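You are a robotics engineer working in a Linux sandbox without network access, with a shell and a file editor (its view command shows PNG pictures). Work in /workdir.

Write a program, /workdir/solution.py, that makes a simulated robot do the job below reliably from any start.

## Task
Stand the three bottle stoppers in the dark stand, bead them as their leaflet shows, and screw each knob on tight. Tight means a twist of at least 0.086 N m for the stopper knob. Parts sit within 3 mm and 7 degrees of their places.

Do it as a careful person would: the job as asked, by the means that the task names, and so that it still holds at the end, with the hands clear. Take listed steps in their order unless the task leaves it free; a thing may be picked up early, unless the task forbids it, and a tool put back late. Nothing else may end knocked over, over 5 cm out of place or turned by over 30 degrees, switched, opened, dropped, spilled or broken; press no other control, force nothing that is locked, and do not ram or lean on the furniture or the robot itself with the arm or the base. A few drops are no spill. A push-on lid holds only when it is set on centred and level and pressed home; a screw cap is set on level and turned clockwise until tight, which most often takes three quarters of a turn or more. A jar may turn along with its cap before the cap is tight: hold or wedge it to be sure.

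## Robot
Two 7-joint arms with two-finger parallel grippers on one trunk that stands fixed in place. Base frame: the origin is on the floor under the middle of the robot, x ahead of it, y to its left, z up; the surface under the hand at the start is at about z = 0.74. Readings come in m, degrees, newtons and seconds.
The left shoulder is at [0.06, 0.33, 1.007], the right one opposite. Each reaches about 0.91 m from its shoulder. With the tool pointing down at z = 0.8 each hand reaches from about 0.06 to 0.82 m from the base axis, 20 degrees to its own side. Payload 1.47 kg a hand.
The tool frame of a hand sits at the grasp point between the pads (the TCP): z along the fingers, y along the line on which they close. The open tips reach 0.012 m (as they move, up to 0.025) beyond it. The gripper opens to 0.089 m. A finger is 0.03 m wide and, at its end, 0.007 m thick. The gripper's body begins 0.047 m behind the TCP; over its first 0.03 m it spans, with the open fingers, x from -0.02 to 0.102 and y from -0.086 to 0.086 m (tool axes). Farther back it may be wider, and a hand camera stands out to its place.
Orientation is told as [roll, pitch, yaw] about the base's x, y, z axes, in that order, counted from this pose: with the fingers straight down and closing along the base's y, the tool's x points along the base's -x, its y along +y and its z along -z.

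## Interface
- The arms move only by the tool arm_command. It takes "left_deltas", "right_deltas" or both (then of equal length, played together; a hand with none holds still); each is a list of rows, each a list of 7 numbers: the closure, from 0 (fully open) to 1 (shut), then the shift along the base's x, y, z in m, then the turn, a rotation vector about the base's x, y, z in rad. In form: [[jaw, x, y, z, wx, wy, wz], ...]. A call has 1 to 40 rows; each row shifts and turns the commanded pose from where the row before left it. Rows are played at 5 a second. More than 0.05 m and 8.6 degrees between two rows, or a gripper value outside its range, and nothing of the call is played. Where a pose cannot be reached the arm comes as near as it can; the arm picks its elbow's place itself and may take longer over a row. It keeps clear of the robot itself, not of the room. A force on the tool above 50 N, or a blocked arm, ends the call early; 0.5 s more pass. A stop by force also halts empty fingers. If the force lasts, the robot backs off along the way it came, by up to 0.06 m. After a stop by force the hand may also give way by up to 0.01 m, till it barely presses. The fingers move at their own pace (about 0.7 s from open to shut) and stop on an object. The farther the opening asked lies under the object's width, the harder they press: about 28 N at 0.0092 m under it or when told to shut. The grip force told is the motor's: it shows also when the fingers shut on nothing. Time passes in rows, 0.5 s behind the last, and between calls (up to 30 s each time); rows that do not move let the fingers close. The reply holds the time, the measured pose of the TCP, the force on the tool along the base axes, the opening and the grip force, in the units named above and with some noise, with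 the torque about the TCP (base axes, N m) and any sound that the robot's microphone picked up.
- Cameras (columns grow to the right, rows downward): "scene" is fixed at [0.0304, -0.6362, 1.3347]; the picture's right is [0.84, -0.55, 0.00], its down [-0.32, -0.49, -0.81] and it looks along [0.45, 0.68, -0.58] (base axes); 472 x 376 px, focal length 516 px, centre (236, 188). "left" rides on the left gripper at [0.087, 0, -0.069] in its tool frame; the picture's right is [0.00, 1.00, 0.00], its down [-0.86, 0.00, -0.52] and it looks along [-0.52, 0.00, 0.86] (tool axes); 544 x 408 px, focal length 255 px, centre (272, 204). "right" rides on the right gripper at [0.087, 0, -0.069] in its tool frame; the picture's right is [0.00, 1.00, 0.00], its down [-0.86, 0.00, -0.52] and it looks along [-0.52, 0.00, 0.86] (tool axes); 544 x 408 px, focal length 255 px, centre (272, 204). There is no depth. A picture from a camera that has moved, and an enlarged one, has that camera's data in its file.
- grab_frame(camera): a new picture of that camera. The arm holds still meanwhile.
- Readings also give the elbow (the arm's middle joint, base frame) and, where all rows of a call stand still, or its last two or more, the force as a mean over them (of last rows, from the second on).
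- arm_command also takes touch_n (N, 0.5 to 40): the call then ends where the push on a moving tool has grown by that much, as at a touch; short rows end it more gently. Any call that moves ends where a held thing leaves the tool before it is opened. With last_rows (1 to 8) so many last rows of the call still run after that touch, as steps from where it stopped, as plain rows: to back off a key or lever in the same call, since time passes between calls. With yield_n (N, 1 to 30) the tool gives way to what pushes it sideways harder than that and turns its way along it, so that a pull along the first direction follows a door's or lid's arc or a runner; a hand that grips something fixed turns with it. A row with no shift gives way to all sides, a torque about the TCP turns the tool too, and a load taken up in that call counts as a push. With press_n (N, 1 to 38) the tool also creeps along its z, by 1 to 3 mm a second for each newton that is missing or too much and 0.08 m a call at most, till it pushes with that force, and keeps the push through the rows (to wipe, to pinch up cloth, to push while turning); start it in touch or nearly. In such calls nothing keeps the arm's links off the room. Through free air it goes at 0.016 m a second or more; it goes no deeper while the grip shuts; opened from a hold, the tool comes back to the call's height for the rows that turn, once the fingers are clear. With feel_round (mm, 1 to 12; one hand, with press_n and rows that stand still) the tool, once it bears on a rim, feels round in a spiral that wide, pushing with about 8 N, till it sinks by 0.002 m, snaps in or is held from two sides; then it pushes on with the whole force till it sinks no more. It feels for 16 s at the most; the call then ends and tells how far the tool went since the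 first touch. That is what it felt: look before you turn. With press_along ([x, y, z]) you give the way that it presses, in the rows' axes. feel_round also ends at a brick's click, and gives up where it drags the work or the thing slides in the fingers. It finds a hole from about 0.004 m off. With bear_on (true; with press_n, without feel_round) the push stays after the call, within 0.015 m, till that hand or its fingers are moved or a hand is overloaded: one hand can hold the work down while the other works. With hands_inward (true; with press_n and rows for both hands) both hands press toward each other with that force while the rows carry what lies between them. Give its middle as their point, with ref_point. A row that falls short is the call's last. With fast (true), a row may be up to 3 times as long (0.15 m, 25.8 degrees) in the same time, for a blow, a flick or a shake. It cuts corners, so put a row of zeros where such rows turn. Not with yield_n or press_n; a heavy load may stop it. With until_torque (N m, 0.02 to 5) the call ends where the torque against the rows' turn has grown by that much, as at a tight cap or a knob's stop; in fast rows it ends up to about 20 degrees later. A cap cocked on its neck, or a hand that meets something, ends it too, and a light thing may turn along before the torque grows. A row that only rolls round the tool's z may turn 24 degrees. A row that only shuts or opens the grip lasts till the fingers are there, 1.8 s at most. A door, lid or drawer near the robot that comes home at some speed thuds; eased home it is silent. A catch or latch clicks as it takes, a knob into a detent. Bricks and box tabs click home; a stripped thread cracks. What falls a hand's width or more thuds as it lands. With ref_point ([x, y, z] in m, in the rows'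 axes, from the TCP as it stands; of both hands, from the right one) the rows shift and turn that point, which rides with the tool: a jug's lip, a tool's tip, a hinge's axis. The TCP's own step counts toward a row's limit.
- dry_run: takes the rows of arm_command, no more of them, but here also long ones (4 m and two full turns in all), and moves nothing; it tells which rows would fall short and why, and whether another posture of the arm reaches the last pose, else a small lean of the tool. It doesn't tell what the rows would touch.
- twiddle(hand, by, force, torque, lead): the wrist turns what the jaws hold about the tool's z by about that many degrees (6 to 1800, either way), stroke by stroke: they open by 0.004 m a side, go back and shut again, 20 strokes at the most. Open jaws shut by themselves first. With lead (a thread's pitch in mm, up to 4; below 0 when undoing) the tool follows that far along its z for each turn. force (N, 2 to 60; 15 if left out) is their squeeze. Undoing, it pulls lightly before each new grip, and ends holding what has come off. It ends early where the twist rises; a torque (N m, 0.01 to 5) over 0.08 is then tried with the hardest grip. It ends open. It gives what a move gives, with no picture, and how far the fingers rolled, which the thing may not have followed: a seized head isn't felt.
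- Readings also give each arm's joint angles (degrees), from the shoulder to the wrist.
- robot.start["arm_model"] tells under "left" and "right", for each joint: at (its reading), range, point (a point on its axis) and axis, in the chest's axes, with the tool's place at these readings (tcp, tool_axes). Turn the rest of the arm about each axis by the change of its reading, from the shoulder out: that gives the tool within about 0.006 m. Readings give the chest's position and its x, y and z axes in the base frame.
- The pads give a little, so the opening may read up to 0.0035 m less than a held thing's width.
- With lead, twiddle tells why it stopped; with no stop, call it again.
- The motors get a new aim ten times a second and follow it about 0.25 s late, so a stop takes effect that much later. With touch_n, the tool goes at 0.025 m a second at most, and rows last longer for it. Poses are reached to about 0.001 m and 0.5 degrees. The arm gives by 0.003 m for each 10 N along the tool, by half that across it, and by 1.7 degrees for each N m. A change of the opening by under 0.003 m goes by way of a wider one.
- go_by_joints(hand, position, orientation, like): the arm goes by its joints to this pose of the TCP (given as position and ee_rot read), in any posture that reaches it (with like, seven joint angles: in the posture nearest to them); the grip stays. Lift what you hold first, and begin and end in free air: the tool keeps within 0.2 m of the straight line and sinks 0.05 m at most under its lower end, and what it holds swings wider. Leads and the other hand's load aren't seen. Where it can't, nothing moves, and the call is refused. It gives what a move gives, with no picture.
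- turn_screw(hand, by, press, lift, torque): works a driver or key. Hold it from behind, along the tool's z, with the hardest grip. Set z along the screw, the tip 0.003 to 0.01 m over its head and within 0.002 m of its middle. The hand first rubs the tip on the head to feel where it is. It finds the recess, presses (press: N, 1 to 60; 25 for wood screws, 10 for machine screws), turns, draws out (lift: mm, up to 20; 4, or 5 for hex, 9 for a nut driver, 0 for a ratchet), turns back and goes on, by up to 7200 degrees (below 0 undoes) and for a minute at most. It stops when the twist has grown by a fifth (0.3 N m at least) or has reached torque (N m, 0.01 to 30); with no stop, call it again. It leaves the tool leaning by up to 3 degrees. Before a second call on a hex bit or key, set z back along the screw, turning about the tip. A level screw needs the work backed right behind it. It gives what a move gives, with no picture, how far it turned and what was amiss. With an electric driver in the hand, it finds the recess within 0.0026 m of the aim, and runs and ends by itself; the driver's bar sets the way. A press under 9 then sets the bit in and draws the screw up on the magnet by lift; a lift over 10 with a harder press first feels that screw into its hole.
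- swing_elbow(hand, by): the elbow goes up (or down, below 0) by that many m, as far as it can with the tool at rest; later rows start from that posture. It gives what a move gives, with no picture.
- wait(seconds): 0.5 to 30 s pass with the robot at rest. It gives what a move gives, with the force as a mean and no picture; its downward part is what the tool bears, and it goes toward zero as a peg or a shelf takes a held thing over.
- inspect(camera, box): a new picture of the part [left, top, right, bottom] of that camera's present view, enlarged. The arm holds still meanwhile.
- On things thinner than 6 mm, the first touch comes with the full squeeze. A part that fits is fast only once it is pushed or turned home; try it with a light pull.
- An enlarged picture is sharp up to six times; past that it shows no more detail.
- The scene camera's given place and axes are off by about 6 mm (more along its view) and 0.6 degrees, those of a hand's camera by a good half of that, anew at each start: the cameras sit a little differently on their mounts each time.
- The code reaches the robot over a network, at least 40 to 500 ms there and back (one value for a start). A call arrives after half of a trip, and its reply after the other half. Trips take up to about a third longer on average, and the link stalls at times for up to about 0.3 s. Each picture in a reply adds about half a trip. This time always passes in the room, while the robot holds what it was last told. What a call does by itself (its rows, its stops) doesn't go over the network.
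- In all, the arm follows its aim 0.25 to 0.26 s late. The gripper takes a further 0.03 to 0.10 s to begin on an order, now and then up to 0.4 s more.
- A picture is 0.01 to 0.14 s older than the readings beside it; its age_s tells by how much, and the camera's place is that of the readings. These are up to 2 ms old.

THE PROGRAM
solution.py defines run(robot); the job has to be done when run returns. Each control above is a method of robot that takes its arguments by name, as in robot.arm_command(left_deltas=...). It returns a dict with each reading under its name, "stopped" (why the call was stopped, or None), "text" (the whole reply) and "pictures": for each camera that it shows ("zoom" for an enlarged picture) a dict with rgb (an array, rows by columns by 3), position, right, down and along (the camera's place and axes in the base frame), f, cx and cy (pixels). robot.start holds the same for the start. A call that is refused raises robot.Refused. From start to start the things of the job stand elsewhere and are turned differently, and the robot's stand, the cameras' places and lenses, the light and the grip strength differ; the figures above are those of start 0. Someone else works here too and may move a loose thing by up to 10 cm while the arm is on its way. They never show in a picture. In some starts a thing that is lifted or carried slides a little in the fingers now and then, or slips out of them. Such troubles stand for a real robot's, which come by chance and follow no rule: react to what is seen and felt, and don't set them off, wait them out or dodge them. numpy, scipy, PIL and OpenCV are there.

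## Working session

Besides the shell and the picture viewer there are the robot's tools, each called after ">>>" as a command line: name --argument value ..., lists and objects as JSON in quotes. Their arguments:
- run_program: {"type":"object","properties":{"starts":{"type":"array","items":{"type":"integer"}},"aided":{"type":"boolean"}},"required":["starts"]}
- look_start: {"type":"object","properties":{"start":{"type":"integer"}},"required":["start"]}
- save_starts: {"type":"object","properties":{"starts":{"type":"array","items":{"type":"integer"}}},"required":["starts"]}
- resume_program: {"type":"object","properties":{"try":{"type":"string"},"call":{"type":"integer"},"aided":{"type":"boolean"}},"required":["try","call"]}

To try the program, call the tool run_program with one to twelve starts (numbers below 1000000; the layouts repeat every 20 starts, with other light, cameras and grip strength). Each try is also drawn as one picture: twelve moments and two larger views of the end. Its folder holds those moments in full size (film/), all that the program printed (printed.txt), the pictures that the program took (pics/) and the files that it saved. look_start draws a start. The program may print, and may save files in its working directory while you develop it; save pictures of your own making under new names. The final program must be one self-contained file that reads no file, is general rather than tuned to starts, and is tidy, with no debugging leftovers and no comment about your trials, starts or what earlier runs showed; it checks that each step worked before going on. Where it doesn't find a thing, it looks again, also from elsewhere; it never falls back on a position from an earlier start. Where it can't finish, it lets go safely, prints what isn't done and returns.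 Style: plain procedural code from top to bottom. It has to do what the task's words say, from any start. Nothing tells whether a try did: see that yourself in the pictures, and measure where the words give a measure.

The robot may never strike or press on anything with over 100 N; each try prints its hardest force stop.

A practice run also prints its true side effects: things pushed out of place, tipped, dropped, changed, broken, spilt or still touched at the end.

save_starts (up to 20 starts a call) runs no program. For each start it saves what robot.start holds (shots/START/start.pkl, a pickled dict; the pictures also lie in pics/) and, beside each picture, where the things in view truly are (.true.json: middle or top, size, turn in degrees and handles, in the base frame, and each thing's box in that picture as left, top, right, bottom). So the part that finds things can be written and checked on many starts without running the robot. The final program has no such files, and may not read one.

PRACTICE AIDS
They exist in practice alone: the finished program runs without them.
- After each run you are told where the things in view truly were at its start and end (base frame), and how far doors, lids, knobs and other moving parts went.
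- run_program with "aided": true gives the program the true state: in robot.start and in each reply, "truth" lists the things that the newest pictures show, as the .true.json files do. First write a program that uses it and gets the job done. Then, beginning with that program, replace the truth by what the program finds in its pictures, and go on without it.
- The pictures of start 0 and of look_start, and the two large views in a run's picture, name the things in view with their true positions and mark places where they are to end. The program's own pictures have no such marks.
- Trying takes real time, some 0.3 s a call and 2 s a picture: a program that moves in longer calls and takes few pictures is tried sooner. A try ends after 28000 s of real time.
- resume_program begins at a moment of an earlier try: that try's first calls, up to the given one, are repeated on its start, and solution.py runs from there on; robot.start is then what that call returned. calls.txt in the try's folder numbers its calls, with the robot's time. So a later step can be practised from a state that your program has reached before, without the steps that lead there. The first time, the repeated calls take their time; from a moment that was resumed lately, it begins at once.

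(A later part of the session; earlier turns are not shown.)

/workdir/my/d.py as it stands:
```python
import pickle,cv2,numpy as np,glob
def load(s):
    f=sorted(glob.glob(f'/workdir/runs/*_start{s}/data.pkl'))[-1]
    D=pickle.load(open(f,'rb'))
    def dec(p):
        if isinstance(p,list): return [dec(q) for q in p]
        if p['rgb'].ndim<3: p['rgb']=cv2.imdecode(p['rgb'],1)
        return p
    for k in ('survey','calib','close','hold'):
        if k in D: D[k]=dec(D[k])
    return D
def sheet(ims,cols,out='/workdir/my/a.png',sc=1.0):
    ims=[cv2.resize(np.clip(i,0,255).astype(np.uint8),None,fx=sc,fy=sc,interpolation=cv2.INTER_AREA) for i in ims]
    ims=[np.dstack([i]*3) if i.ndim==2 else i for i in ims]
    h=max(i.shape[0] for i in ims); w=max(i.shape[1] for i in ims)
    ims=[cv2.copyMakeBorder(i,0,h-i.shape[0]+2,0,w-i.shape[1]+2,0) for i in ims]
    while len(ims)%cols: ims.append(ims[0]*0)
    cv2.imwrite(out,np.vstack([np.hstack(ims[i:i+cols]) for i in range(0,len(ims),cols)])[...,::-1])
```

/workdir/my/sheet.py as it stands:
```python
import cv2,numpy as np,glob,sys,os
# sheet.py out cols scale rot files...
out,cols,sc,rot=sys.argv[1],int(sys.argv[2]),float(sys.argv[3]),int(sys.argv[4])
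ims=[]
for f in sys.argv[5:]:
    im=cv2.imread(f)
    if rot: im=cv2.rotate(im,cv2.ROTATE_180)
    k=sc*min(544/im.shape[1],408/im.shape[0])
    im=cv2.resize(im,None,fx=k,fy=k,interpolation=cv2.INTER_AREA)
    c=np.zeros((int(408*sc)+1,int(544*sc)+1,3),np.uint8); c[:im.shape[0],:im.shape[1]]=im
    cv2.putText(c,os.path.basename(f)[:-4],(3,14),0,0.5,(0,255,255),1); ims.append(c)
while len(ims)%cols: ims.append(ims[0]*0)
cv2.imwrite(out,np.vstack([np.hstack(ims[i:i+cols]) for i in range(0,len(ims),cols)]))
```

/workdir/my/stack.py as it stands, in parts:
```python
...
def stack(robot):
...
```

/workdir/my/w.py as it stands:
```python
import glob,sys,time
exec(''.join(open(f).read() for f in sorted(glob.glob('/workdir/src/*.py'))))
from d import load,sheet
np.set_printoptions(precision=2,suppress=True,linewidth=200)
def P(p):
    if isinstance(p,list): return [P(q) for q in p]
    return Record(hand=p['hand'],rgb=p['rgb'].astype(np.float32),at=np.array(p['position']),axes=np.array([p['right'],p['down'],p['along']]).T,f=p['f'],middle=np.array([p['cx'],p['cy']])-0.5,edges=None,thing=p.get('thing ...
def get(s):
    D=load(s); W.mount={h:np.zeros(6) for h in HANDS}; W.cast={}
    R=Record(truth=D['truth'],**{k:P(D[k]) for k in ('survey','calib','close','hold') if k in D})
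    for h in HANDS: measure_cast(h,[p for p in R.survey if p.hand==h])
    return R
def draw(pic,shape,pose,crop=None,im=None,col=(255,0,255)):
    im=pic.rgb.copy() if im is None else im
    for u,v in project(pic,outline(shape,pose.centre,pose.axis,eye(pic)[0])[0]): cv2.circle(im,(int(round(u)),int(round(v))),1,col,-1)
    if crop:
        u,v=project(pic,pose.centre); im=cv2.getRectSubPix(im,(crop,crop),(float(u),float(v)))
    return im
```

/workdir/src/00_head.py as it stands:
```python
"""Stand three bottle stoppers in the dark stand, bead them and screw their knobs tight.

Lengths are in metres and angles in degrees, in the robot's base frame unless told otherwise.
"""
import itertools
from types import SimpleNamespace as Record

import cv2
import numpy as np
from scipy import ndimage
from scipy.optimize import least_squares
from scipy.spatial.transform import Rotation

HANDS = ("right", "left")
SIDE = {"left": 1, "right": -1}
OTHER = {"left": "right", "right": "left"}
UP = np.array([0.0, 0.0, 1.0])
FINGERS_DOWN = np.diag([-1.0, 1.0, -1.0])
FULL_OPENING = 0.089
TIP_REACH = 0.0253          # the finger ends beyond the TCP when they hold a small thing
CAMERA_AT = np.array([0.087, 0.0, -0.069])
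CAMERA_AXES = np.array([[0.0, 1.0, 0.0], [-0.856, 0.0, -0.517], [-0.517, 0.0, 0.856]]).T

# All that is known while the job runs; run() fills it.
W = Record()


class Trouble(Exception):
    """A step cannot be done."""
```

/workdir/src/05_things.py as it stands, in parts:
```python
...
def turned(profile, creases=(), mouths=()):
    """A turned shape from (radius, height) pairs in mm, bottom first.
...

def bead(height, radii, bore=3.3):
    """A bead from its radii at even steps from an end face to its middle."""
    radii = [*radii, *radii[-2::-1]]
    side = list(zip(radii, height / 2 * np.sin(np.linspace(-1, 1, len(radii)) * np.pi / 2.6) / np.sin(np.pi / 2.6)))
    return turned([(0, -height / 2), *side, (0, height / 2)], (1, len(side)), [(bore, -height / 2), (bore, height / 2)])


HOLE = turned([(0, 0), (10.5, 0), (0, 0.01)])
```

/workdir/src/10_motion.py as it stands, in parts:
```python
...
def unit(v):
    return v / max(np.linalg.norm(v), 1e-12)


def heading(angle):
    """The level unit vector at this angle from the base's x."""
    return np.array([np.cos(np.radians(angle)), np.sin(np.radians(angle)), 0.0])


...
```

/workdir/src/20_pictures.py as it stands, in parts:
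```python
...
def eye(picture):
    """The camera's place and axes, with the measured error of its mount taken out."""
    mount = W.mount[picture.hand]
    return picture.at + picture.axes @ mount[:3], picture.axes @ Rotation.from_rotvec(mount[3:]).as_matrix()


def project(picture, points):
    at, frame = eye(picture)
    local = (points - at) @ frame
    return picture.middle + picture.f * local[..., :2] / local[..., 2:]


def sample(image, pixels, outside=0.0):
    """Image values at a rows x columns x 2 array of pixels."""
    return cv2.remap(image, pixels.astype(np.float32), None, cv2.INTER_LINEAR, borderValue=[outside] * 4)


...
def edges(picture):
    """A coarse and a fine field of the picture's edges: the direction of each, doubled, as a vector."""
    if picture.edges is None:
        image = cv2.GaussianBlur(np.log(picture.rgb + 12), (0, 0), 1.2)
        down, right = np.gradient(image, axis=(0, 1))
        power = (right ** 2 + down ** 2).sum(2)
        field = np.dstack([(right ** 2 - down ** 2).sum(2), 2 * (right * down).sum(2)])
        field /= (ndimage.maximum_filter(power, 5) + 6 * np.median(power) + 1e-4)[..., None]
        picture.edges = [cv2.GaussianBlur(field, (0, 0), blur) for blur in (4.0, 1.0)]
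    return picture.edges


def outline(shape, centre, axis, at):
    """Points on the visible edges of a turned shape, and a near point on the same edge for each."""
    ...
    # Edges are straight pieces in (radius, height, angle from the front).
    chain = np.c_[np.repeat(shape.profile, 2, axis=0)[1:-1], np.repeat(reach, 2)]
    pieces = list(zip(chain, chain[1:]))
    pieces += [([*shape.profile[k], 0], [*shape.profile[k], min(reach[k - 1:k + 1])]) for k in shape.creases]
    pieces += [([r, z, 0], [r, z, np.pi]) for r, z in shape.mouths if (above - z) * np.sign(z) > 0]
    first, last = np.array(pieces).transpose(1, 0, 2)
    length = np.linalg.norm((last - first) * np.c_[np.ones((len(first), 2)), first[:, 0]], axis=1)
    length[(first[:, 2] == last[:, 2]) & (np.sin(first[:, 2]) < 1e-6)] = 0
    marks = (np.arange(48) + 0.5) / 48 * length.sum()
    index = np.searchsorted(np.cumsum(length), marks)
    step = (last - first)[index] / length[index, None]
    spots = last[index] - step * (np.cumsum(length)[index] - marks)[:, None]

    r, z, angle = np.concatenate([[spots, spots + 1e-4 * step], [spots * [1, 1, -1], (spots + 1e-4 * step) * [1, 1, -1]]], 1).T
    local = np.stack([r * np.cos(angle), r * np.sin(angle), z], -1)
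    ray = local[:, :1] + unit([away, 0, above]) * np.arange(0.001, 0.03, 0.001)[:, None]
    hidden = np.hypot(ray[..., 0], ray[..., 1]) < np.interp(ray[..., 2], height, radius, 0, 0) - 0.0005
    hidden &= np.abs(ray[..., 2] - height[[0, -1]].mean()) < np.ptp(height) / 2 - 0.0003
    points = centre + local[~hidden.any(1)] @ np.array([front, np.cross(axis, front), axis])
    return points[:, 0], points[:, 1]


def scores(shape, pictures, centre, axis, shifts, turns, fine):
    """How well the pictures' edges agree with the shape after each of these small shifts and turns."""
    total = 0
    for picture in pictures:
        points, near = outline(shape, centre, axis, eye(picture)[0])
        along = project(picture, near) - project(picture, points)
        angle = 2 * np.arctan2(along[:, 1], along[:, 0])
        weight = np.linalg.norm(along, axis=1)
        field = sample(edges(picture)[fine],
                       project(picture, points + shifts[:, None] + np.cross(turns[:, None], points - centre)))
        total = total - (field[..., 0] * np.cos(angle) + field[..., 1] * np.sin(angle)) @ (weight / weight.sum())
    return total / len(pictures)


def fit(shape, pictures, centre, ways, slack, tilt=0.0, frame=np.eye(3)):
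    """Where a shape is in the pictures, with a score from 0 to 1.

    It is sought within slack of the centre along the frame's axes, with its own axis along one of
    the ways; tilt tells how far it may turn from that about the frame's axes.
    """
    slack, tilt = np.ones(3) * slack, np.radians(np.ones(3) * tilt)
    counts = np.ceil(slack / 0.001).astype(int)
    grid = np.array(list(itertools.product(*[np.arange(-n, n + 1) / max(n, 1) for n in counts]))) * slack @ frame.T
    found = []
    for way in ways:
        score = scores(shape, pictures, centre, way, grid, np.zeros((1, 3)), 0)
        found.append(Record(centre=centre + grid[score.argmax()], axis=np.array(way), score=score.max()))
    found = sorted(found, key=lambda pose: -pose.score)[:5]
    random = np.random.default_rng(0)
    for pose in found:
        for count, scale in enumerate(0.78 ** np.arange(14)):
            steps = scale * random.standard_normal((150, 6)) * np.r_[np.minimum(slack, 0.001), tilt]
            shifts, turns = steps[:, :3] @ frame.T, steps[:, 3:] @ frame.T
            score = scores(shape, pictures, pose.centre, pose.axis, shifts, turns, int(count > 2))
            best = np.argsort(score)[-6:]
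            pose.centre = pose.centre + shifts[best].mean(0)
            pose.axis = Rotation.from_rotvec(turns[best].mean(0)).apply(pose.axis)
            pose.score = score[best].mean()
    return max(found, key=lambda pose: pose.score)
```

```bash
cd /workdir/my && cat > c4.py <<'E'
from w import *
HOLE=turned([(0,0),(9.5,0),(0,0.01)])
for s in (43,48,49,57,47,42,20,21,23):
  D=get(s); st=[t for t in D.truth if 'stand' in t['name']][0]; c=np.array([*st['centre'][:2],STAND.top]); d=heading(st['yaw']); out=[]
  for h in HANDS:
    obs=[]; rr=[]
    for i,p in enumerate(D.calib):
        for k in (-1,0,1):
            g=c+k*0.058*d; u,v=project(p,g)
            if p.hand!=h or not(30<u<514 and 30<v<378): continue
            f=fit(HOLE,[p],g,[UP],[0.012,0.012,0])
            ray=unit(f.centre-p.at); a=unit(np.cross(ray,[1,0.1,0])); 
            f=fit(HOLE,[p],f.centre,[UP],[0.002,0.002,0.003],frame=np.array([a,np.cross(ray,a),ray*4]).T); obs.append((p,k,project(p,f.centre),f.score,i))
    def res(x):
        W.mount[h]=x[:6]; r=[]
        for p,k,uv,sc,i in obs:
            r.append((project(p,np.array([x[6],x[7],STAND.top])+k*0.058*heading(x[8]))-uv)/p.f*200)
        return np.r_[np.ravel(r),0.15*x[:6]/([0.003]*3+[0.006]*3)]
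    sol=least_squares(res,np.r_[np.zeros(6),c[:2],st['yaw']],x_scale=[1e-3]*8+[1],loss='soft_l1',f_scale=0.2); r=res(sol.x)[:-6]
    print(s,h[0],'med mm %.2f max %.2f'%(np.median(np.abs(r)),np.abs(r).max()),(sol.x[:6]*1000).round(1),(sol.x[6:8]-c[:2])*1000,round(sol.x[8]-st['yaw'],1),np.abs(r.reshape(-1,2)).max(1).round(1))
    out.append(sol.x)
  np.save(f'mount{s}.npy',out)
E
python c4.py
```

```text
43 r med mm 0.12 max 0.99 [-0.5 -2.4 -7.7 -2.1  1.6 -0.2] [-0.31  0.4 ] -0.4 [0.1 0.1 0.1 0.2 0.3 0.2 0.1 0.1 0.2 0.2 1. ]
43 l med mm 0.08 max 1.08 [  2.1   5.6  -2.1  18.6 -12.1 -10. ] [-0.07  1.73] -0.5 [0.1 0.1 0.  0.1 1.1 0.6 0.1 0.1 0.  0.8 0.3]
48 r med mm 0.08 max 2.37 [ 3.  -0.6 -3.4 -4.3 -6.7  3.5] [-0.57 -0.72] -0.4 [0.1 0.2 0.2 2.4 0.1 0.  0.1 0.2 0.3 0.2 0.5]
48 l med mm 0.07 max 1.22 [ 0.8  2.2  1.3  0.3  3.7 -9.1] [-1.28  0.4 ] -0.3 [0.1 0.1 0.1 0.  0.  0.3 0.2 0.1 0.2 1.2 0.3]
49 r med mm 0.17 max 1.74 [-2.1 -1.8 -8.2 -3.5  1.9 -3.4] [-0.03 -0.57] 0.4 [0.1 0.2 0.3 1.7 0.2 0.2 0.2 0.3 0.3 0.3 0.5]
49 l med mm 0.14 max 1.84 [ 0.5  1.3 -0.4  5.5  2.5  0.1] [-0.7  -1.11] 0.3 [0.3 0.1 0.3 0.1 1.8 0.9 0.4 0.1 0.4 1.  0.5]
57 r med mm 0.14 max 2.40 [  1.8   0.5  -5.8 -11.    0.1   4.5] [-0.34 -0.38] 0.3 [0.2 0.2 0.1 2.4 0.1 0.1 0.1 0.2 0.3 0.4 0.4]
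57 l med mm 0.12 max 1.89 [ -1.8   5.1   1.3   8.7 -10.7   1.2] [-1.1 -1. ] 0.3 [0.5 0.1 0.5 0.4 1.9 1.5 0.5 0.1 0.6 0.2 0.2]
47 r med mm 0.07 max 2.07 [-1.1  2.8  1.7  6.1 -2.2  2.4] [ 0.6  -0.79] 0.2 [0.  0.1 0.1 0.3 0.1 0.1 0.1 0.1 0.1 0.1 2.1 1.1]
47 l med mm 0.20 max 1.32 [  3.9  -0.6  -0.8   1.8 -13.3 -12.2] [ 0.35 -1.92] 0.2 [0.3 0.2 0.1 0.2 1.3 1.3 0.2 0.2 0.2 0.2 0.8 0.4]
42 r med mm 0.08 max 2.31 [ 0.4 -1.1  4.9  1.5 -3.2  4.4] [-0.15  0.26] -0.4 [0.  0.1 0.1 2.3 0.1 0.1 0.1 0.1 0.4 0.9 0.4]
42 l med mm 0.04 max 0.91 [-2.3 -0.3  0.1  2.7  1.2 -4.6] [-0.59  1.69] -0.3 [0.1 0.  0.  0.1 0.1 0.2 0.1 0.  0.  0.9 0.2]
20 r med mm 0.09 max 1.14 [ 4.  -0.7  0.3 -5.3  1.3 -8. ] [-0.77 -0.51] 0.3 [0.4 0.4 0.5 0.1 0.1 0.  0.2 0.1 0.1 1.1 0.1 0.2 0.1 0.1 0.1 0.1 0.1 0.1]
20 l med mm 0.05 max 1.94 [-0.6  0.7 -1.8  0.   2.2 -1.4] [-1.32  0.72] 0.0 [0.  0.1 0.1 0.1 0.1 0.  0.1 0.1 0.1 0.  0.1 1.9 0.2 0.1 0.1 0.1 0.1 0.1]
21 r med mm 0.15 max 3.20 [-0.1  1.6 -5.5  1.9 -1.5 -5.4] [ 0.89 -0.41] 0.0 [0.2 0.2 0.2 0.4 0.5 0.5 0.2 0.1 0.2 3.2 1.5 1.1 0.1 0.1 0.3 0.2 0.3 0.7]
21 l med mm 0.13 max 1.48 [ 2.1 -2.8 -1.5 -2.5 -6.5  4.1] [ 1.63 -0.58] -0.7 [0.3 0.2 0.2 0.5 1.2 0.7 0.3 0.1 0.1 0.2 0.2 1.5 0.2 0.1 0.1 0.1 0.2 0.3]
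23 r med mm 0.06 max 0.50 [-0.2 -3.  -5.2 -5.   4.5 -9.6] [-0.33 -0.47] 0.4 [0.5 0.4 0.3 0.1 0.  0.1 0.2 0.2 0.2 0.4 0.4 0.3 0.1 0.1 0.1 0.5 0.4 0.2]
23 l med mm 0.13 max 1.67 [ 3.  -0.6  0.2 -3.6 -3.6 -7. ] [-1.76 -1.17] 0.6 [0.1 0.1 0.2 1.7 0.3 0.2 0.1 0.2 0.2 0.3 1.6 1.6 0.3 0.2 0.1 0.2 0.1 0.2]
```

```bash
cd /workdir && sed -i 's/image = cv2.GaussianBlur(np.log(picture.rgb + 12), (0, 0), 1.2)/image = cv2.GaussianBlur(np.log(picture.rgb + 40), (0, 0), 1.2)/; s/ + 1e-4)\[..., None\]/ + 2e-5)[..., None]/' src/20_pictures.py && sed -i 's/(10.5, 0)/(9.5, 0)/' src/05_things.py && cd my && sed -i '/ray=unit/d; s/f=fit(HOLE,\[p\],f.centre,\[UP\],\[0.002,0.002,0.003\],frame=np.array(\[a,np.cross(ray,a),ray\*4\]).T); obs/obs/' c4.py && python c4.py
```

```text
43 r med mm 0.07 max 0.21 [ 0.2 -2.8 -7.6 -3.4 -1.4  0.5] [-0.27  0.42] -0.4 [0.2 0.1 0.  0.1 0.2 0.2 0.1 0.1 0.2 0.1 0. ]
43 l med mm 0.06 max 0.21 [ 0.2  1.7 -0.7  1.8 -2.7 -1.4] [-0.07  1.84] -0.5 [0.1 0.1 0.1 0.  0.1 0.1 0.1 0.1 0.  0.2 0.1]
48 r med mm 0.06 max 0.19 [ 2.4  0.5 -4.1  0.3 -4.2  3.7] [-0.62 -0.64] -0.5 [0.1 0.1 0.1 0.2 0.1 0.1 0.1 0.2 0.1 0.2 0.1]
48 l med mm 0.05 max 0.30 [ 1.4  1.7  2.1 -2.3  1.2 -9.8] [-1.36  0.53] -0.2 [0.2 0.1 0.1 0.1 0.  0.1 0.1 0.  0.2 0.3 0.1]
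49 r med mm 0.09 max 0.23 [-1.8 -1.8 -8.7 -3.2  0.5 -2.6] [ 0.1 -0.5] 0.3 [0.1 0.1 0.1 0.1 0.2 0.2 0.2 0.2 0.2 0.2 0. ]
49 l med mm 0.06 max 0.46 [ 1.5 -0.5  1.4 -3.  -2.1  1.1] [-0.86 -1.06] 0.3 [0.2 0.  0.1 0.  0.  0.4 0.1 0.1 0.  0.5 0.2]
57 r med mm 0.07 max 0.24 [ 1.1  2.2 -6.6 -3.9  2.9  3. ] [-0.46 -0.29] 0.4 [0.2 0.2 0.1 0.2 0.2 0.2 0.2 0.1 0.1 0.1 0. ]
57 l med mm 0.13 max 0.71 [-4.9  4.9  2.3  7.3  2.4  2.2] [-1.2  -0.94] 0.1 [0.4 0.  0.3 0.3 0.2 0.2 0.3 0.1 0.5 0.3 0.7]
47 r med mm 0.05 max 0.42 [-1.4  2.7  2.5  4.7 -0.5  4.9] [ 0.6  -0.78] 0.1 [0.1 0.1 0.1 0.3 0.1 0.  0.  0.  0.2 0.2 0.4 0.2]
47 l med mm 0.06 max 1.26 [ 1.9 -1.1 -0.5 -0.2 -3.9 -8.1] [ 0.44 -1.79] 0.3 [0.1 0.1 0.1 0.1 0.1 0.1 0.1 0.  0.2 0.2 1.3 0.2]
42 r med mm 0.10 max 1.42 [  2.2   0.1   5.5   5.8 -10.6  -2.7] [-0.39  0.26] 0.3 [0.1 0.2 0.1 1.4 0.2 0.4 0.1 0.1 0.8 0.5 0.4]
42 l med mm 0.06 max 0.75 [-2.4  0.1 -0.   4.3  1.5 -4.6] [-0.6  1.7] -0.3 [0.1 0.  0.1 0.1 0.1 0.2 0.1 0.  0.  0.8 0.2]
20 r med mm 0.08 max 0.44 [ 3.9 -0.7  0.5 -5.4  1.6 -8. ] [-0.75 -0.48] 0.3 [0.4 0.4 0.4 0.  0.1 0.1 0.1 0.1 0.1 0.  0.2 0.2 0.1 0.1 0.2 0.1 0.1 0.1]
20 l med mm 0.05 max 0.18 [-0.7  0.9 -1.7  0.5  2.5 -1. ] [-1.34  0.71] -0.0 [0.  0.1 0.1 0.1 0.  0.  0.1 0.1 0.1 0.  0.1 0.1 0.2 0.1 0.1 0.1 0.  0.1]
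21 r med mm 0.17 max 1.68 [-0.1  1.4 -5.4  1.3 -1.4 -6.1] [ 0.94 -0.44] 0.0 [0.3 0.2 0.2 0.6 0.6 0.6 0.2 0.  0.2 1.7 1.4 1.1 0.1 0.1 0.4 0.2 0.3 0.7]
21 l med mm 0.10 max 0.37 [ 1.4 -3.3 -1.4 -4.6 -3.4  4.7] [ 1.74 -0.57] -0.6 [0.2 0.3 0.3 0.2 0.3 0.3 0.4 0.3 0.2 0.1 0.1 0.1 0.3 0.2 0.1 0.1 0.2 0.4]
23 r med mm 0.05 max 0.49 [-0.1 -3.  -5.1 -5.   4.3 -9.9] [-0.34 -0.48] 0.4 [0.5 0.3 0.3 0.1 0.  0.1 0.2 0.2 0.2 0.4 0.4 0.3 0.1 0.  0.2 0.5 0.4 0.2]
23 l med mm 0.08 max 0.29 [ 2.8 -1.5  0.3 -7.1 -2.3 -5.6] [-1.67 -1.1 ] 0.6 [0.2 0.2 0.2 0.  0.  0.1 0.2 0.1 0.1 0.2 0.2 0.1 0.3 0.1 0.1 0.1 0.1 0.1]
```

```bash
cd /workdir && python - <<'E'
s=open('src/05_things.py').read()
a=s.index('def bead('); b=s.index('HOLE =')
s=s[:a]+'''def bead(diameter, height, face, bore):
    """A bead whose side is an arc between two flat faces; face and bore are diameters."""
    arc = 2 * np.arctan2(diameter - face, height)
    angles = np.linspace(-arc, arc, 9)
    side = np.c_[diameter / 2 - height / 2 * (1 - np.cos(angles)) / np.sin(arc), height / 2 * np.sin(angles) / np.sin(arc)]
    return turned([(0, -height / 2), *side, (0, height / 2)], (1, 9), [(bore / 2, -height / 2), (bore / 2, height / 2)])


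'''+s[b:]
open('src/05_things.py','w').write(s)
E
cd my && cat >> w.py <<'E'
def getc(s):
    D=get(s); m=np.load(f'/workdir/my/mount{s}.npy'); D.mount={h:m[i,:6] for i,h in enumerate(HANDS)}; D.cast=dict(W.cast); W.mount=D.mount; return D
def kind(t): return 'knob' if 'knob' in t['name'] else 'stopper' if 'bottle' in t['name'] else t['name'].split()[0]
E
cat > p1.py <<'E'
from w import *
from scipy.optimize import minimize
DS=[getc(s) for s in (43,48,49,57,47,42)]
init=dict(gold=(18,10,17.5,6.6),white=(16,14,10,6.6),blue=(22,20,10,6.6),orange=(28,26,11,6.6),green=(24,12,20,6.6),red=(19,22,13,6.6))
ims=[]
for k,x0 in init.items():
    items=[(D,pr) for D in DS for pr in D.close if kind(pr[0].thing)==k and pr[0].thing['tilt'] in (0,180)][:8]
    x=np.array(x0,float); poses=[Record(centre=np.array(pr[0].thing['centre']),axis=UP) for D,pr in items]
    for it in range(3):
        for i,(D,pr) in enumerate(items):
            W.mount=D.mount; poses[i]=fit(bead(*x),pr,poses[i].centre,[UP],0.003,0)
        for j in (0,1,2,3):
            best=[]
            for dv in np.arange(-2.4,2.41,0.2) if j>1 else np.arange(-0.8,0.81,0.2):
                y=x.copy(); y[j]+=dv
                if y[2]>=y[0]-0.01: continue
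                sh=bead(*y); sc=0
                for (D,pr),po in zip(items,poses):
                    W.mount=D.mount; sc+=scores(sh,pr,po.centre,po.axis,np.c_[np.zeros((9,2)),np.linspace(-0.0012,0.0012,9)],np.zeros((1,3)),1).max()
                best.append((sc/len(items),y[j]))
            x[j]=max(best)[1]
    e=np.array([po.centre-pr[0].thing['centre'] for (D,pr),po in zip(items,poses)])*1000
    print(k,x,'score %.2f'%max(best)[0],'err mean',e.mean(0),'sd',e.std(0))
    for (D,pr),po in list(zip(items,poses))[:2]:
        W.mount=D.mount; ims+=[draw(p,bead(*x),po,260) for p in pr]
sheet(ims,8,sc=0.8)
E
python p1.py
```

```text
gold [17.8  9.6 15.9  4.6] score 0.54 err mean [-0.67  1.2   0.86] sd [0.73 0.58 0.36]
white [16.2 13.8 10.4  4.8] score 0.49 err mean [-0.53  0.56  0.95] sd [0.53 1.08 0.9 ]
blue [21.8 18.8  4.6  4.6] score 0.54 err mean [0.14 0.11 1.1 ] sd [0.27 0.8  0.42]
orange [27.8 26.4  6.6  6.6] score 0.55 err mean [-0.07 -0.33  0.43] sd [0.49 0.61 0.33]
green [23.6 11.4 19.   4.8] score 0.49 err mean [-0.37 -0.44  0.62] sd [0.47 0.46 0.3 ]
red [18.  20.8 14.   4.8] score 0.52 err mean [-0.11  0.24  0.88] sd [0.38 0.73 0.29]
```

View /workdir/my/a.png

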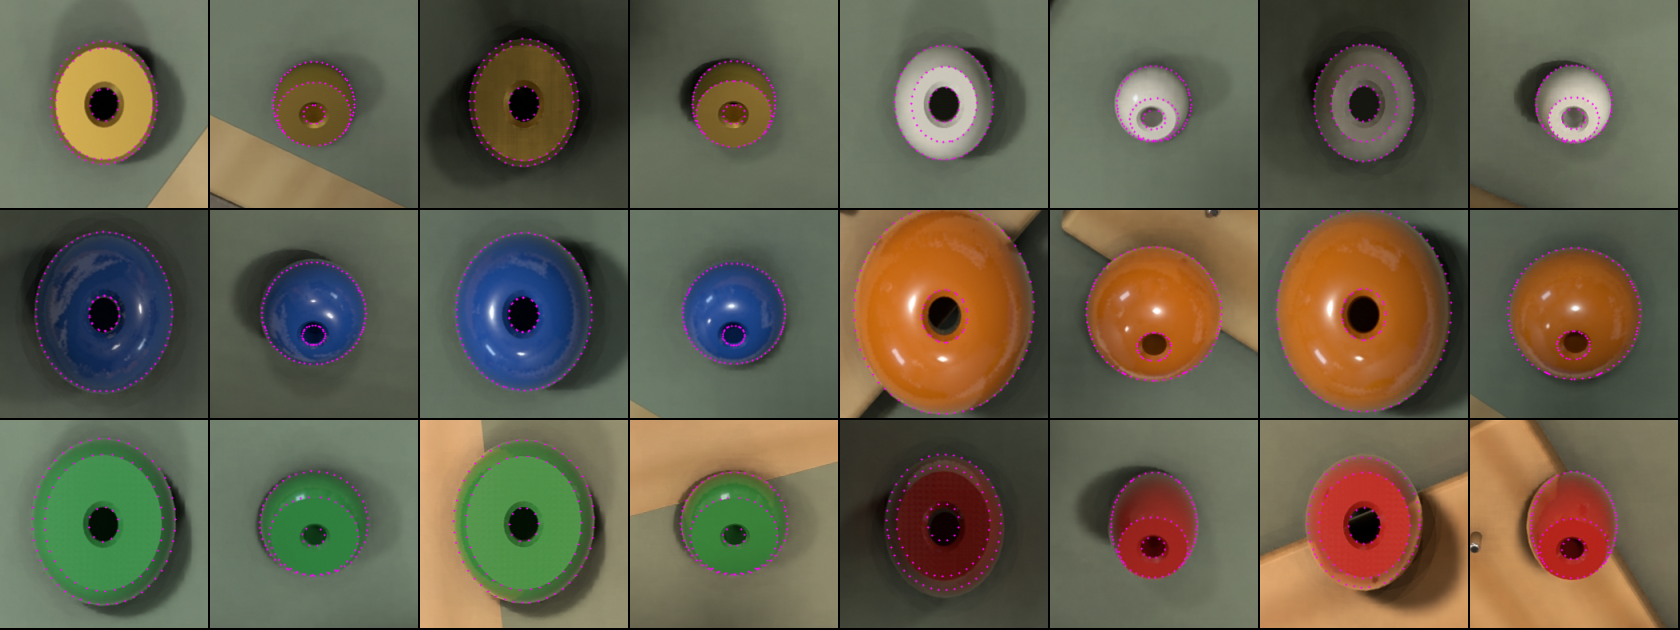

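```bash
cd /workdir && python - <<'E'
s=open('src/05_things.py').read()
s=s.replace('def bead(diameter, height, face, bore):','def bead(diameter, height, face):').replace("between two flat faces; face and bore are diameters.","between two flat faces of this diameter.")
s=s.replace("""    return turned([(0, -height / 2), *side, (0, height / 2)], (1, 9), [(bore / 2, -height / 2), (bore / 2, height / 2)])""",
"""    mouths = [(radius, end * (height / 2 - sunk)) for end in (-1, 1) for radius, sunk in ((3.3, 0), (2.4, 0.9))]
    return turned([(0, -height / 2), *side, (0, height / 2)], (1, 9), mouths)""")
open('src/05_things.py','w').write(s)
E
cd my && cat > p1.py <<'E'
from w import *
DS=[getc(s) for s in (43,48,49,57,47,42)]
def knob(nr,nh,br,ch,tr,fr,lr): return turned([(0,-8),(nr,-8),(nr,nh),(lr,nh+0.01),(br,nh+(br-lr)*0.8+0.02),(br,ch),(tr,7.6),(fr,8),(0,8)],(1,4,5,6,7),[(2,-8)])
init=dict(gold=(18,10,16),white=(16,14,10.4),blue=(22,20,8),orange=(28,26,8),green=(24,12,19),red=(18.4,22,14),knob=(5.5,-4.5,8.85,4,5,4.4,8))
ims=[]
for k,x0 in init.items():
    if len(sys.argv)>1 and k not in sys.argv: continue
    make=knob if k=='knob' else bead
    items=[(D,pr) for D in DS for pr in D.close if kind(pr[0].thing)==k][:8]
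    x=np.array(x0,float); poses=[]
    for D,pr in items:
        W.mount=D.mount; t=pr[0].thing['tilt']
        poses.append(fit(make(*x),pr,np.array(pr[0].thing['centre']),[UP] if t in (0,180) else [heading(a)*np.sin(np.radians(t))+UP*np.cos(np.radians(t)) for a in range(0,360,15)],0.003,0 if t in (0,180) else 8))
    for it in range(3):
        for i,(D,pr) in enumerate(items):
            W.mount=D.mount; poses[i]=fit(make(*x),pr,poses[i].centre,[poses[i].axis],0.002,0 if poses[i].axis[2]==1 else 3)
        for j in (range(7) if k=='knob' else (0,2)):
            best=[]
            for dv in np.arange(-1.6,1.61,0.2) if j>1 and k!='knob' else np.arange(-0.8,0.81,0.1):
                y=x.copy(); y[j]+=dv
                if k!='knob' and (y[2]>=y[0]-0.01 or y[2]<6.8): continue
                if k=='knob' and (y[6]>y[2] or y[5]>y[4]): continue
                sh=make(*y); sc=0
                for (D,pr),po in zip(items,poses):
                    W.mount=D.mount; sc+=scores(sh,pr,po.centre,po.axis,np.c_[np.zeros((9,2)),np.linspace(-0.0008,0.0008,9)],np.zeros((1,3)),1).max()
                best.append((sc/len(items),y[j]))
            x[j]=max(best)[1]
    e=np.array([po.centre-pr[0].thing['centre'] for (D,pr),po in zip(items,poses)])*1000
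    print(k,x,'score %.2f'%max(best)[0],'err mean',e.mean(0),'sd',e.std(0))
    for (D,pr),po in list(zip(items,poses)):
        W.mount=D.mount
        if k=='knob' or po.axis[2]<1: ims+=[draw(p,make(*x),po,220) for p in pr]
sheet(ims,6,sc=1.1)
E
python p1.py
```

```text
gold [17.9 10.  16. ] score 0.53 err mean [-0.67  1.2   0.75] sd [0.73 0.58 0.41]
white [16.2 14.  10.4] score 0.47 err mean [-0.53  0.56  1.  ] sd [0.53 1.08 0.87]
blue [21.9 20.   7. ] score 0.48 err mean [ 0.02 -0.01  0.94] sd [0.42 0.73 0.37]
orange [27.7 26.   7. ] score 0.52 err mean [-0.1  -0.23  0.67] sd [0.51 0.43 0.38]
green [23.4 12.  18.8] score 0.49 err mean [-0.3  -0.38  0.79] sd [0.46 0.42 0.32]
red [18.4 22.  14. ] score 0.50 err mean [-0.12  0.21  0.67] sd [0.35 0.67 0.41]
knob [ 5.5  -4.7   8.85  4.4   4.6   4.6   8.1 ] score 0.36 err mean [ 0.19 -0.29  0.58] sd [0.71 0.9  1.08]
```

View /workdir/my/a.png

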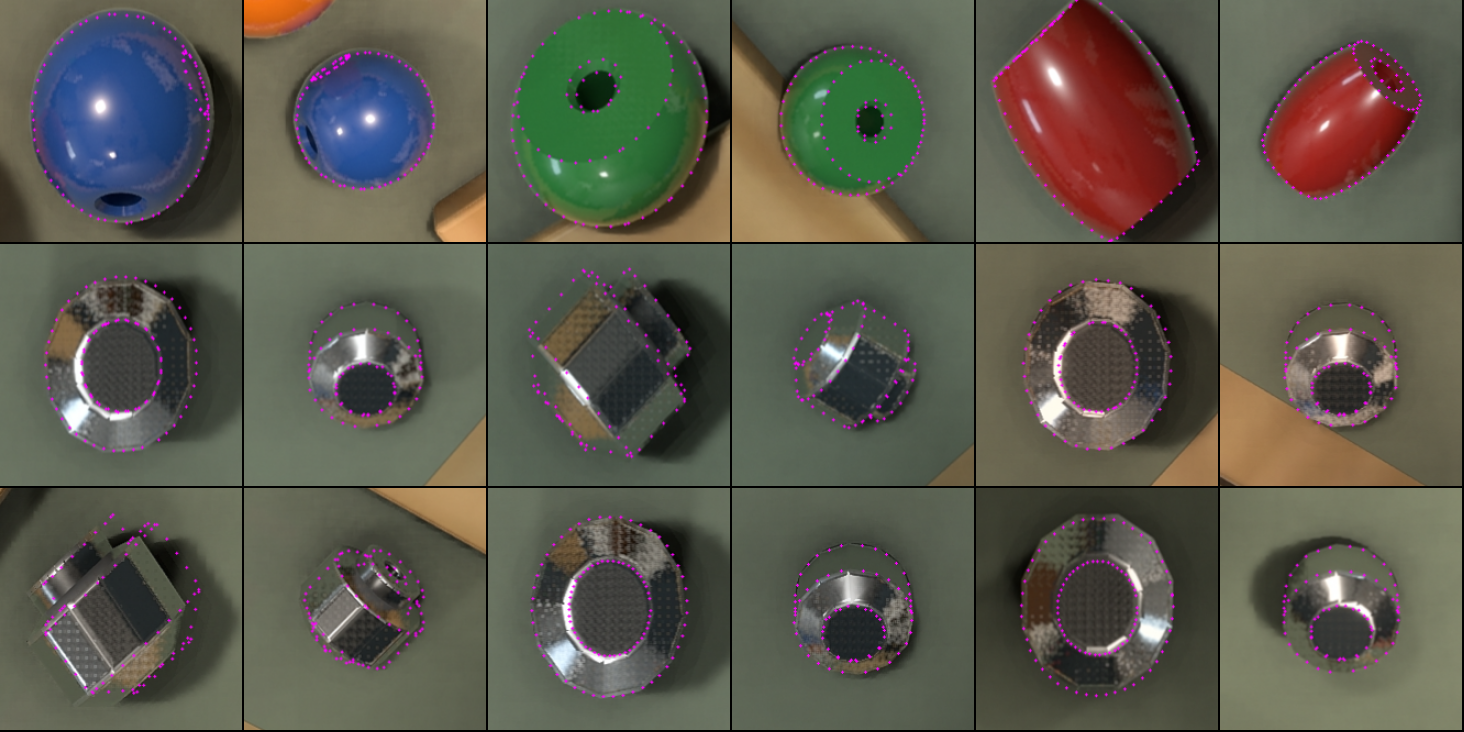

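```bash
cd /workdir && ls runs/01[1-4]_start0/pics/*zoom.png | tr '\n' ' '; python my/sheet.py my/a.png 6 0.5 0 $(ls runs/01[0-4]_start*/pics/*zoom.png | tail -30)
```

```text
runs/011_start0/pics/135_zoom.png runs/011_start0/pics/141_zoom.png runs/011_start0/pics/146_zoom.png runs/011_start0/pics/147_zoom.png runs/011_start0/pics/152_zoom.png runs/011_start0/pics/156_zoom.png runs/011_start0/pics/160_zoom.png runs/011_start0/pics/164_zoom.png runs/012_start0/pics/165_zoom.png runs/013_start0/pics/166_zoom.png runs/014_start0/pics/166_zoom.png runs/014_start0/pics/173_zoom.png runs/014_start0/pics/176_zoom.png runs/014_start0/pics/182_zoom.png runs/014_start0/pics/187_zoom.png runs/014_start0/pics/192_zoom.png runs/014_start0/pics/197_zoom.png runs/014_start0/pics/203_zoom.png runs/014_start0/pics/208_zoom.png runs/014_start0/pics/211_zoom.png 
```

View /workdir/my/a.png

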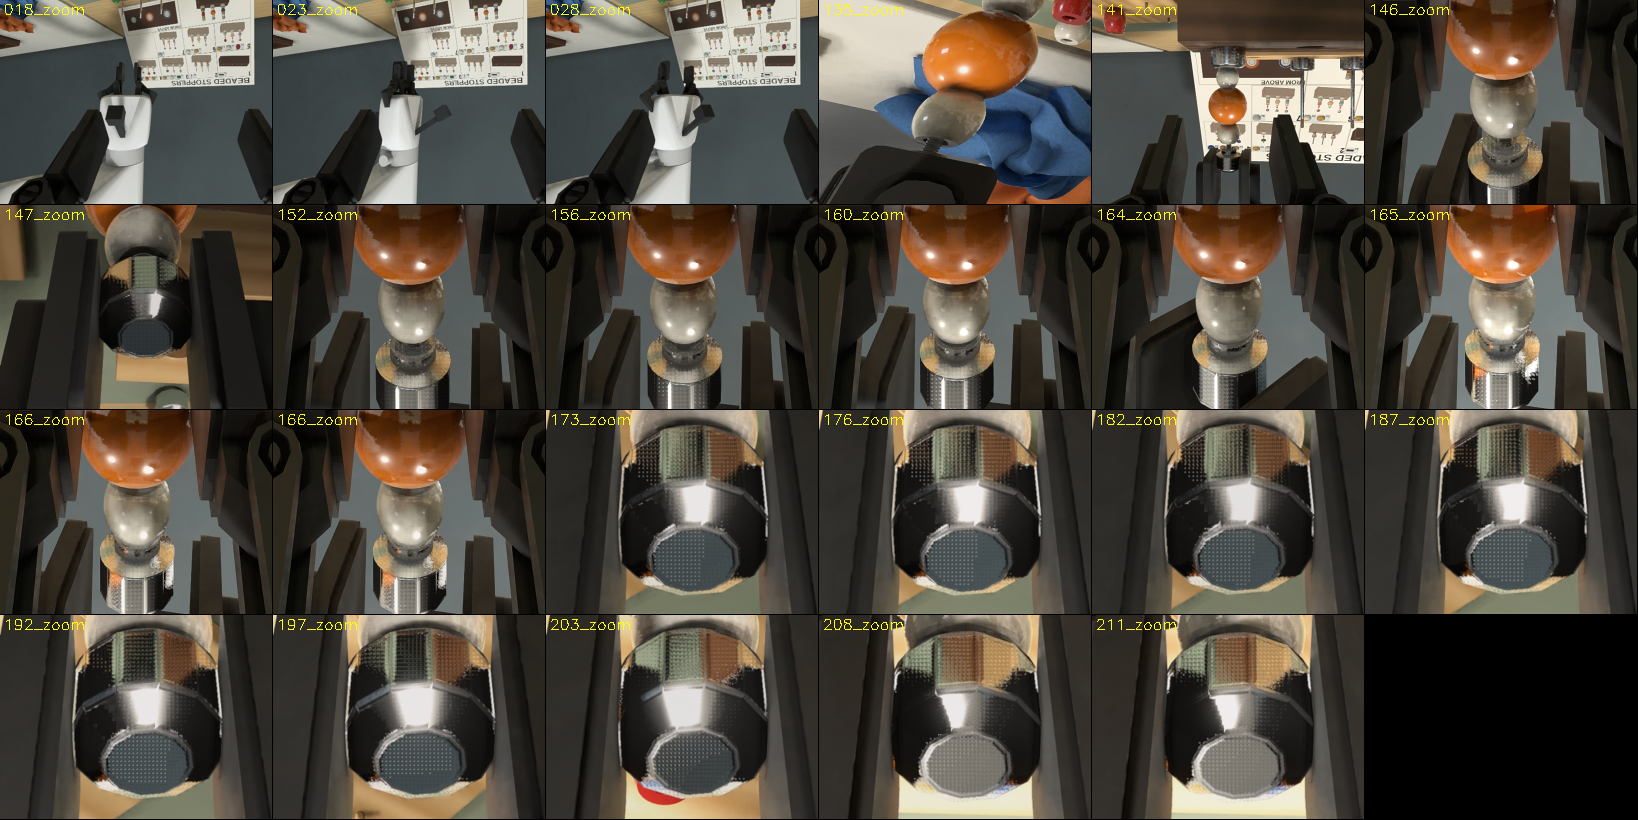

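```bash
cd /workdir && python - <<'E'
s=open('src/20_pictures.py').read()
a=s.index('    marks = (np.arange(48)'); b=s.index('    local = np.stack([r * np.cos')
s=s[:a]+'''    spacing = length.sum() / 56
    marks = (np.arange(56) + 0.5) * spacing
    index = np.searchsorted(np.cumsum(length), marks)
    way = (last - first)[index] / length[index, None]
    spots = last[index] - way * (np.cumsum(length)[index] - marks)[:, None]
    pairs = np.array([spots, spots + way * spacing / 10])

    r, z, angle = np.concatenate([pairs, pairs * [1, 1, -1]], axis=1).T
'''+s[b:]
a=s.index('def scores('); b=s.index('def fit(')
s=s[:a]+'''def scores(shape, pictures, centre, axis, shifts, turns, fine):
    """How much of the shape's edges the pictures show after each of these small shifts and turns."""
    total = 0
    for picture in pictures:
        at, frame = eye(picture)
        points, near = outline(shape, centre, axis, at)
        pixels = project(picture, points)
        along = 10 * (project(picture, near) - pixels)
        angle, length = 2 * np.arctan2(along[:, 1], along[:, 0]), np.linalg.norm(along, axis=1)
        scale = picture.f / ((centre - at) @ frame[:, 2])

        # Edges that fall on the same line in the picture count only once.
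        reach = max(0.0005 * scale, 0.6 * length.max())
        crowd = np.exp(-0.5 * (cdist(pixels, pixels) / reach) ** 2) @ length / (2.5 * reach)
        weight = length / np.maximum(crowd, 1) / (scale * (2 * shape.radius + shape.height) * np.pi / 2)

        moved = points + shifts[:, None] + np.cross(turns[:, None], points - centre)
        field = sample(edges(picture)[fine], project(picture, moved))
        total = total + (-field[..., 0] * np.cos(angle) - field[..., 1] * np.sin(angle) - 0.06 * (1 + fine)) @ weight
    return total / len(pictures)


'''+s[b:]
s=s.replace('for blur in (4.0, 1.0)','for blur in (4.0, 1.3)')
open('src/20_pictures.py','w').write(s)
s=open('src/00_head.py').read()
s=s.replace('from scipy.spatial.transform','from scipy.spatial.distance import cdist\nfrom scipy.spatial.transform')
open('src/00_head.py','w').write(s)
E
cd my && sed -i "s/knob=(5.5,-4.5,8.85,4,5,4.4,8)/knob=(5.5,-4.5,8.8,4,5.2,4.5,8.7)/" p1.py && python p1.py knob
```

```text
knob [ 5.8 -4.7  8.8  4.3  5.   4.5  8.7] score 0.34 err mean [ 0.1  -0.22  0.98] sd [0.78 0.66 0.98]
```

View /workdir/my/a.png

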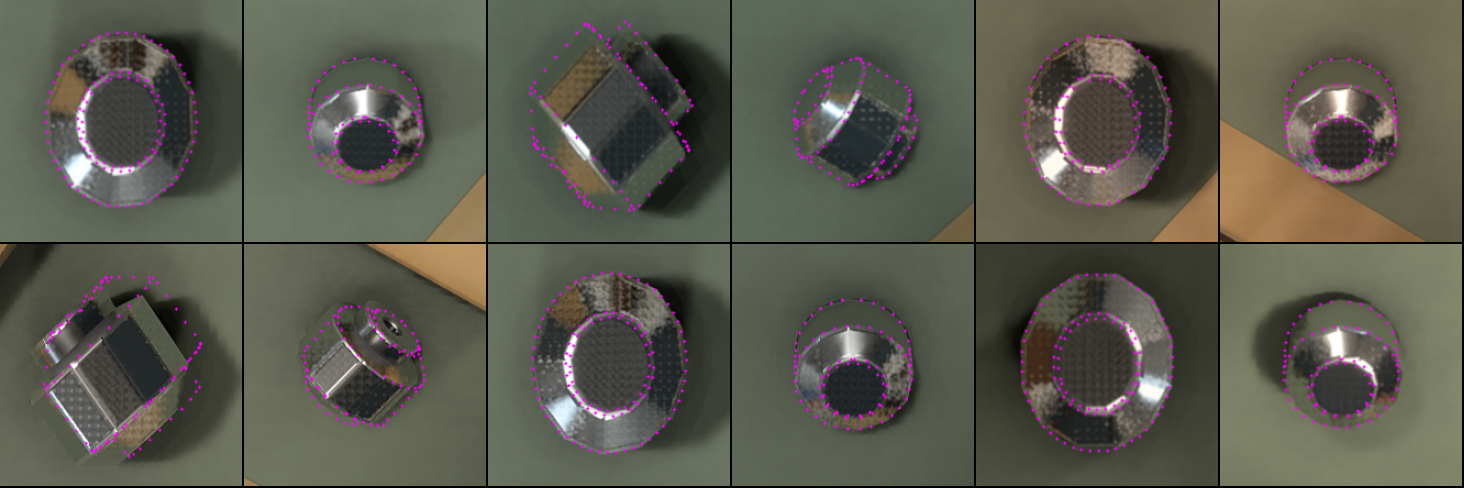

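```bash
cd /workdir/my && cat > p2.py <<'E'
from w import *
DS=[getc(s) for s in (43,48,49,57,47,42)]
def stop(hr,h1,r2,h2,rr,th,tr,top): return turned([(0,45),(hr,45),(hr,h1),(r2,h2),(rr,h2+0.01),(rr,th),(rr+0.01,top-0.8),(tr,top),(0,top)],(2,5,7))
x=np.array([12.5,55,9,59,2,111,1.2,120.]); items=[(D,p) for D in DS for p in D.hold]; poses=[]
for D,p in items:
    W.mount=D.mount; c=np.array([*p.thing['centre'][:2],0.747]); poses.append(fit(stop(*x),[p],c,[UP],[0.004,0.004,0],0))
for it in range(3):
    for j in range(8):
        best=[]
        for dv in np.arange(-0.8,0.81,0.1)*(3 if j in (1,2,5) else 1):
            y=x.copy(); y[j]+=dv; sh=stop(*y); sc=0
            if y[1]>=y[3] or y[6]>=y[4] or y[2]>=y[0]: continue
            for (D,p),po in zip(items,poses):
                W.mount=D.mount; sc+=scores(sh,[p],po.centre,po.axis,np.zeros((1,3)),np.zeros((1,3)),1).max()
            best.append((sc/len(items),y[j]))
        x[j]=max(best)[1]
    for i,(D,p) in enumerate(items):
        W.mount=D.mount; poses[i]=fit(stop(*x),[p],poses[i].centre,[UP],[0.002,0.002,0],0)
    print(x,max(best)[0])
e=np.array([po.centre-p.thing['centre'] for (D,p),po in zip(items,poses)])*1000; print(e[:,:2].T, [round(p.score,2) for p in poses])
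ims=[]
for (D,p),po in list(zip(items,poses))[::3]:
    W.mount=D.mount; ims.append(draw(p,stop(*x),po)[70:370,200:344])
sheet(ims,6,sc=1.8)
E
python p2.py
```

```text
[ 12.4  54.4   9.   59.1   1.9 109.5   1.  119.2] 0.29513564259785435
[ 12.4  54.1   9.3  58.5   1.9 109.5   0.2 118.6] 0.3123079497957396
[ 12.4  54.1   9.3  58.6   1.9 109.2   0.2 118.6] 0.3139631797953597
[[ 2.11  2.05  1.34  0.55  0.06  0.17  1.04  0.53  1.27  1.98  2.07  2.11  3.15  2.85  2.64  1.12  1.78  1.45]
 [-1.18 -1.59  2.5   2.35  2.54  1.55 -0.77  0.38  0.51 -1.46 -1.34 -0.24 -1.54 -0.09 -0.5   3.11  3.28  3.07]] [np.float64(0.3), np.float64(0.4), np.float64(0.33), np.float64(0.31), np.float64(0.25), np.float64(0.29), np.float64(0.33), np.float64(0.29), np.float64(0.34), np.float64(0.31), np.float64(0.25), np.float64(0.3), np.float64(0.35), np.float64(0.33), np.float64(0.25), np.float64(0.33), np.float64(0.3), np.float64(0.39)]
```

View /workdir/my/a.png

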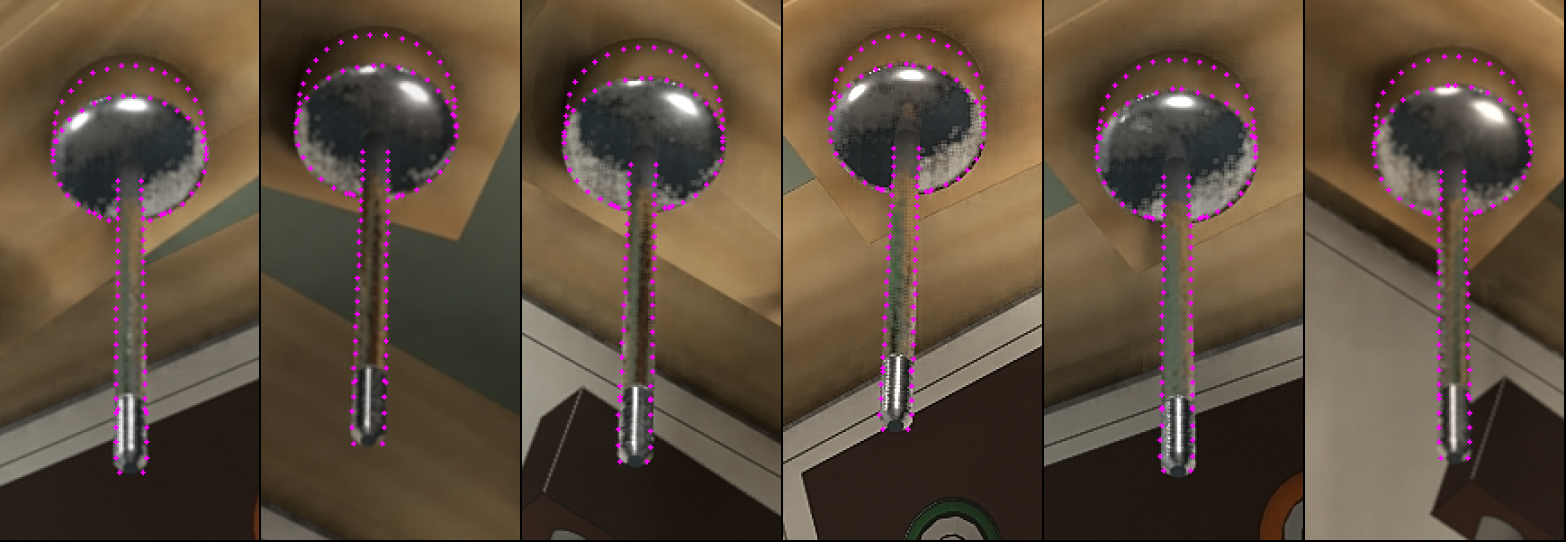

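```bash
cd /workdir/my && python - <<'E'
s=open('p2.py').read()
s=s.replace("def stop(hr,h1,r2,h2,rr,th,tr,top): return turned([(0,45),(hr,45),(hr,h1),(r2,h2),(rr,h2+0.01),(rr,th),(rr+0.01,top-0.8),(tr,top),(0,top)],(2,5,7))",
"def stop(hr,h1,h0,h2,rr,th,tr,top): return turned([(0,h0),(hr,h0),(hr,h1),(rr,h2),(rr,th),(rr+0.01,top-1.0),(tr,top),(0,top)],(2,4,6))")
s=s.replace("x=np.array([12.5,55,9,59,2,111,1.2,120.])","x=np.array([12.4,57.3,46,59.5,1.9,112.2,1.0,121.])").replace(" or y[2]>=y[0]","").replace("y[6]>=y[4]","y[6]>=y[4] or y[6]<0.7")
s=s.replace("print(e[:,:2].T,","print(np.mean([(q/1000)@unit((po.centre-p.at)*[1,1,0]) for q,po,(D,p) in zip(e,poses,items)])*1000,e[:,:2].T,").replace("[round(p.score,2) for p in poses]","np.array([p.score for p in poses])")
open('p2.py','w').write(s)
E
python p2.py
```

```text
[ 12.4  57.6  48.4  59.2   1.9 111.9   0.8 120.8] 0.2807067363600672
[ 12.2  57.3  49.3  59.4   1.9 111.6   0.8 120.7] 0.31235709888010177
[ 12.2  57.3  49.3  59.2   1.9 111.9   0.8 120.7] 0.31739425342036554
-0.23123365056545644 [[ 0.08  0.06 -0.63 -1.39 -1.93 -1.87 -0.88 -1.36 -0.34 -0.03 -0.07  0.25  1.34  0.75  0.61 -0.44 -0.07 -0.45]
 [ 0.06 -0.16  1.36  1.01  1.29  0.47 -1.88 -1.02 -0.93 -0.07 -0.09 -1.5  -0.41 -1.48 -1.6   1.77  1.92  1.83]] [0.3  0.39 0.34 0.33 0.27 0.31 0.3  0.31 0.34 0.32 0.26 0.3  0.35 0.31 0.27 0.34 0.31 0.38]
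```

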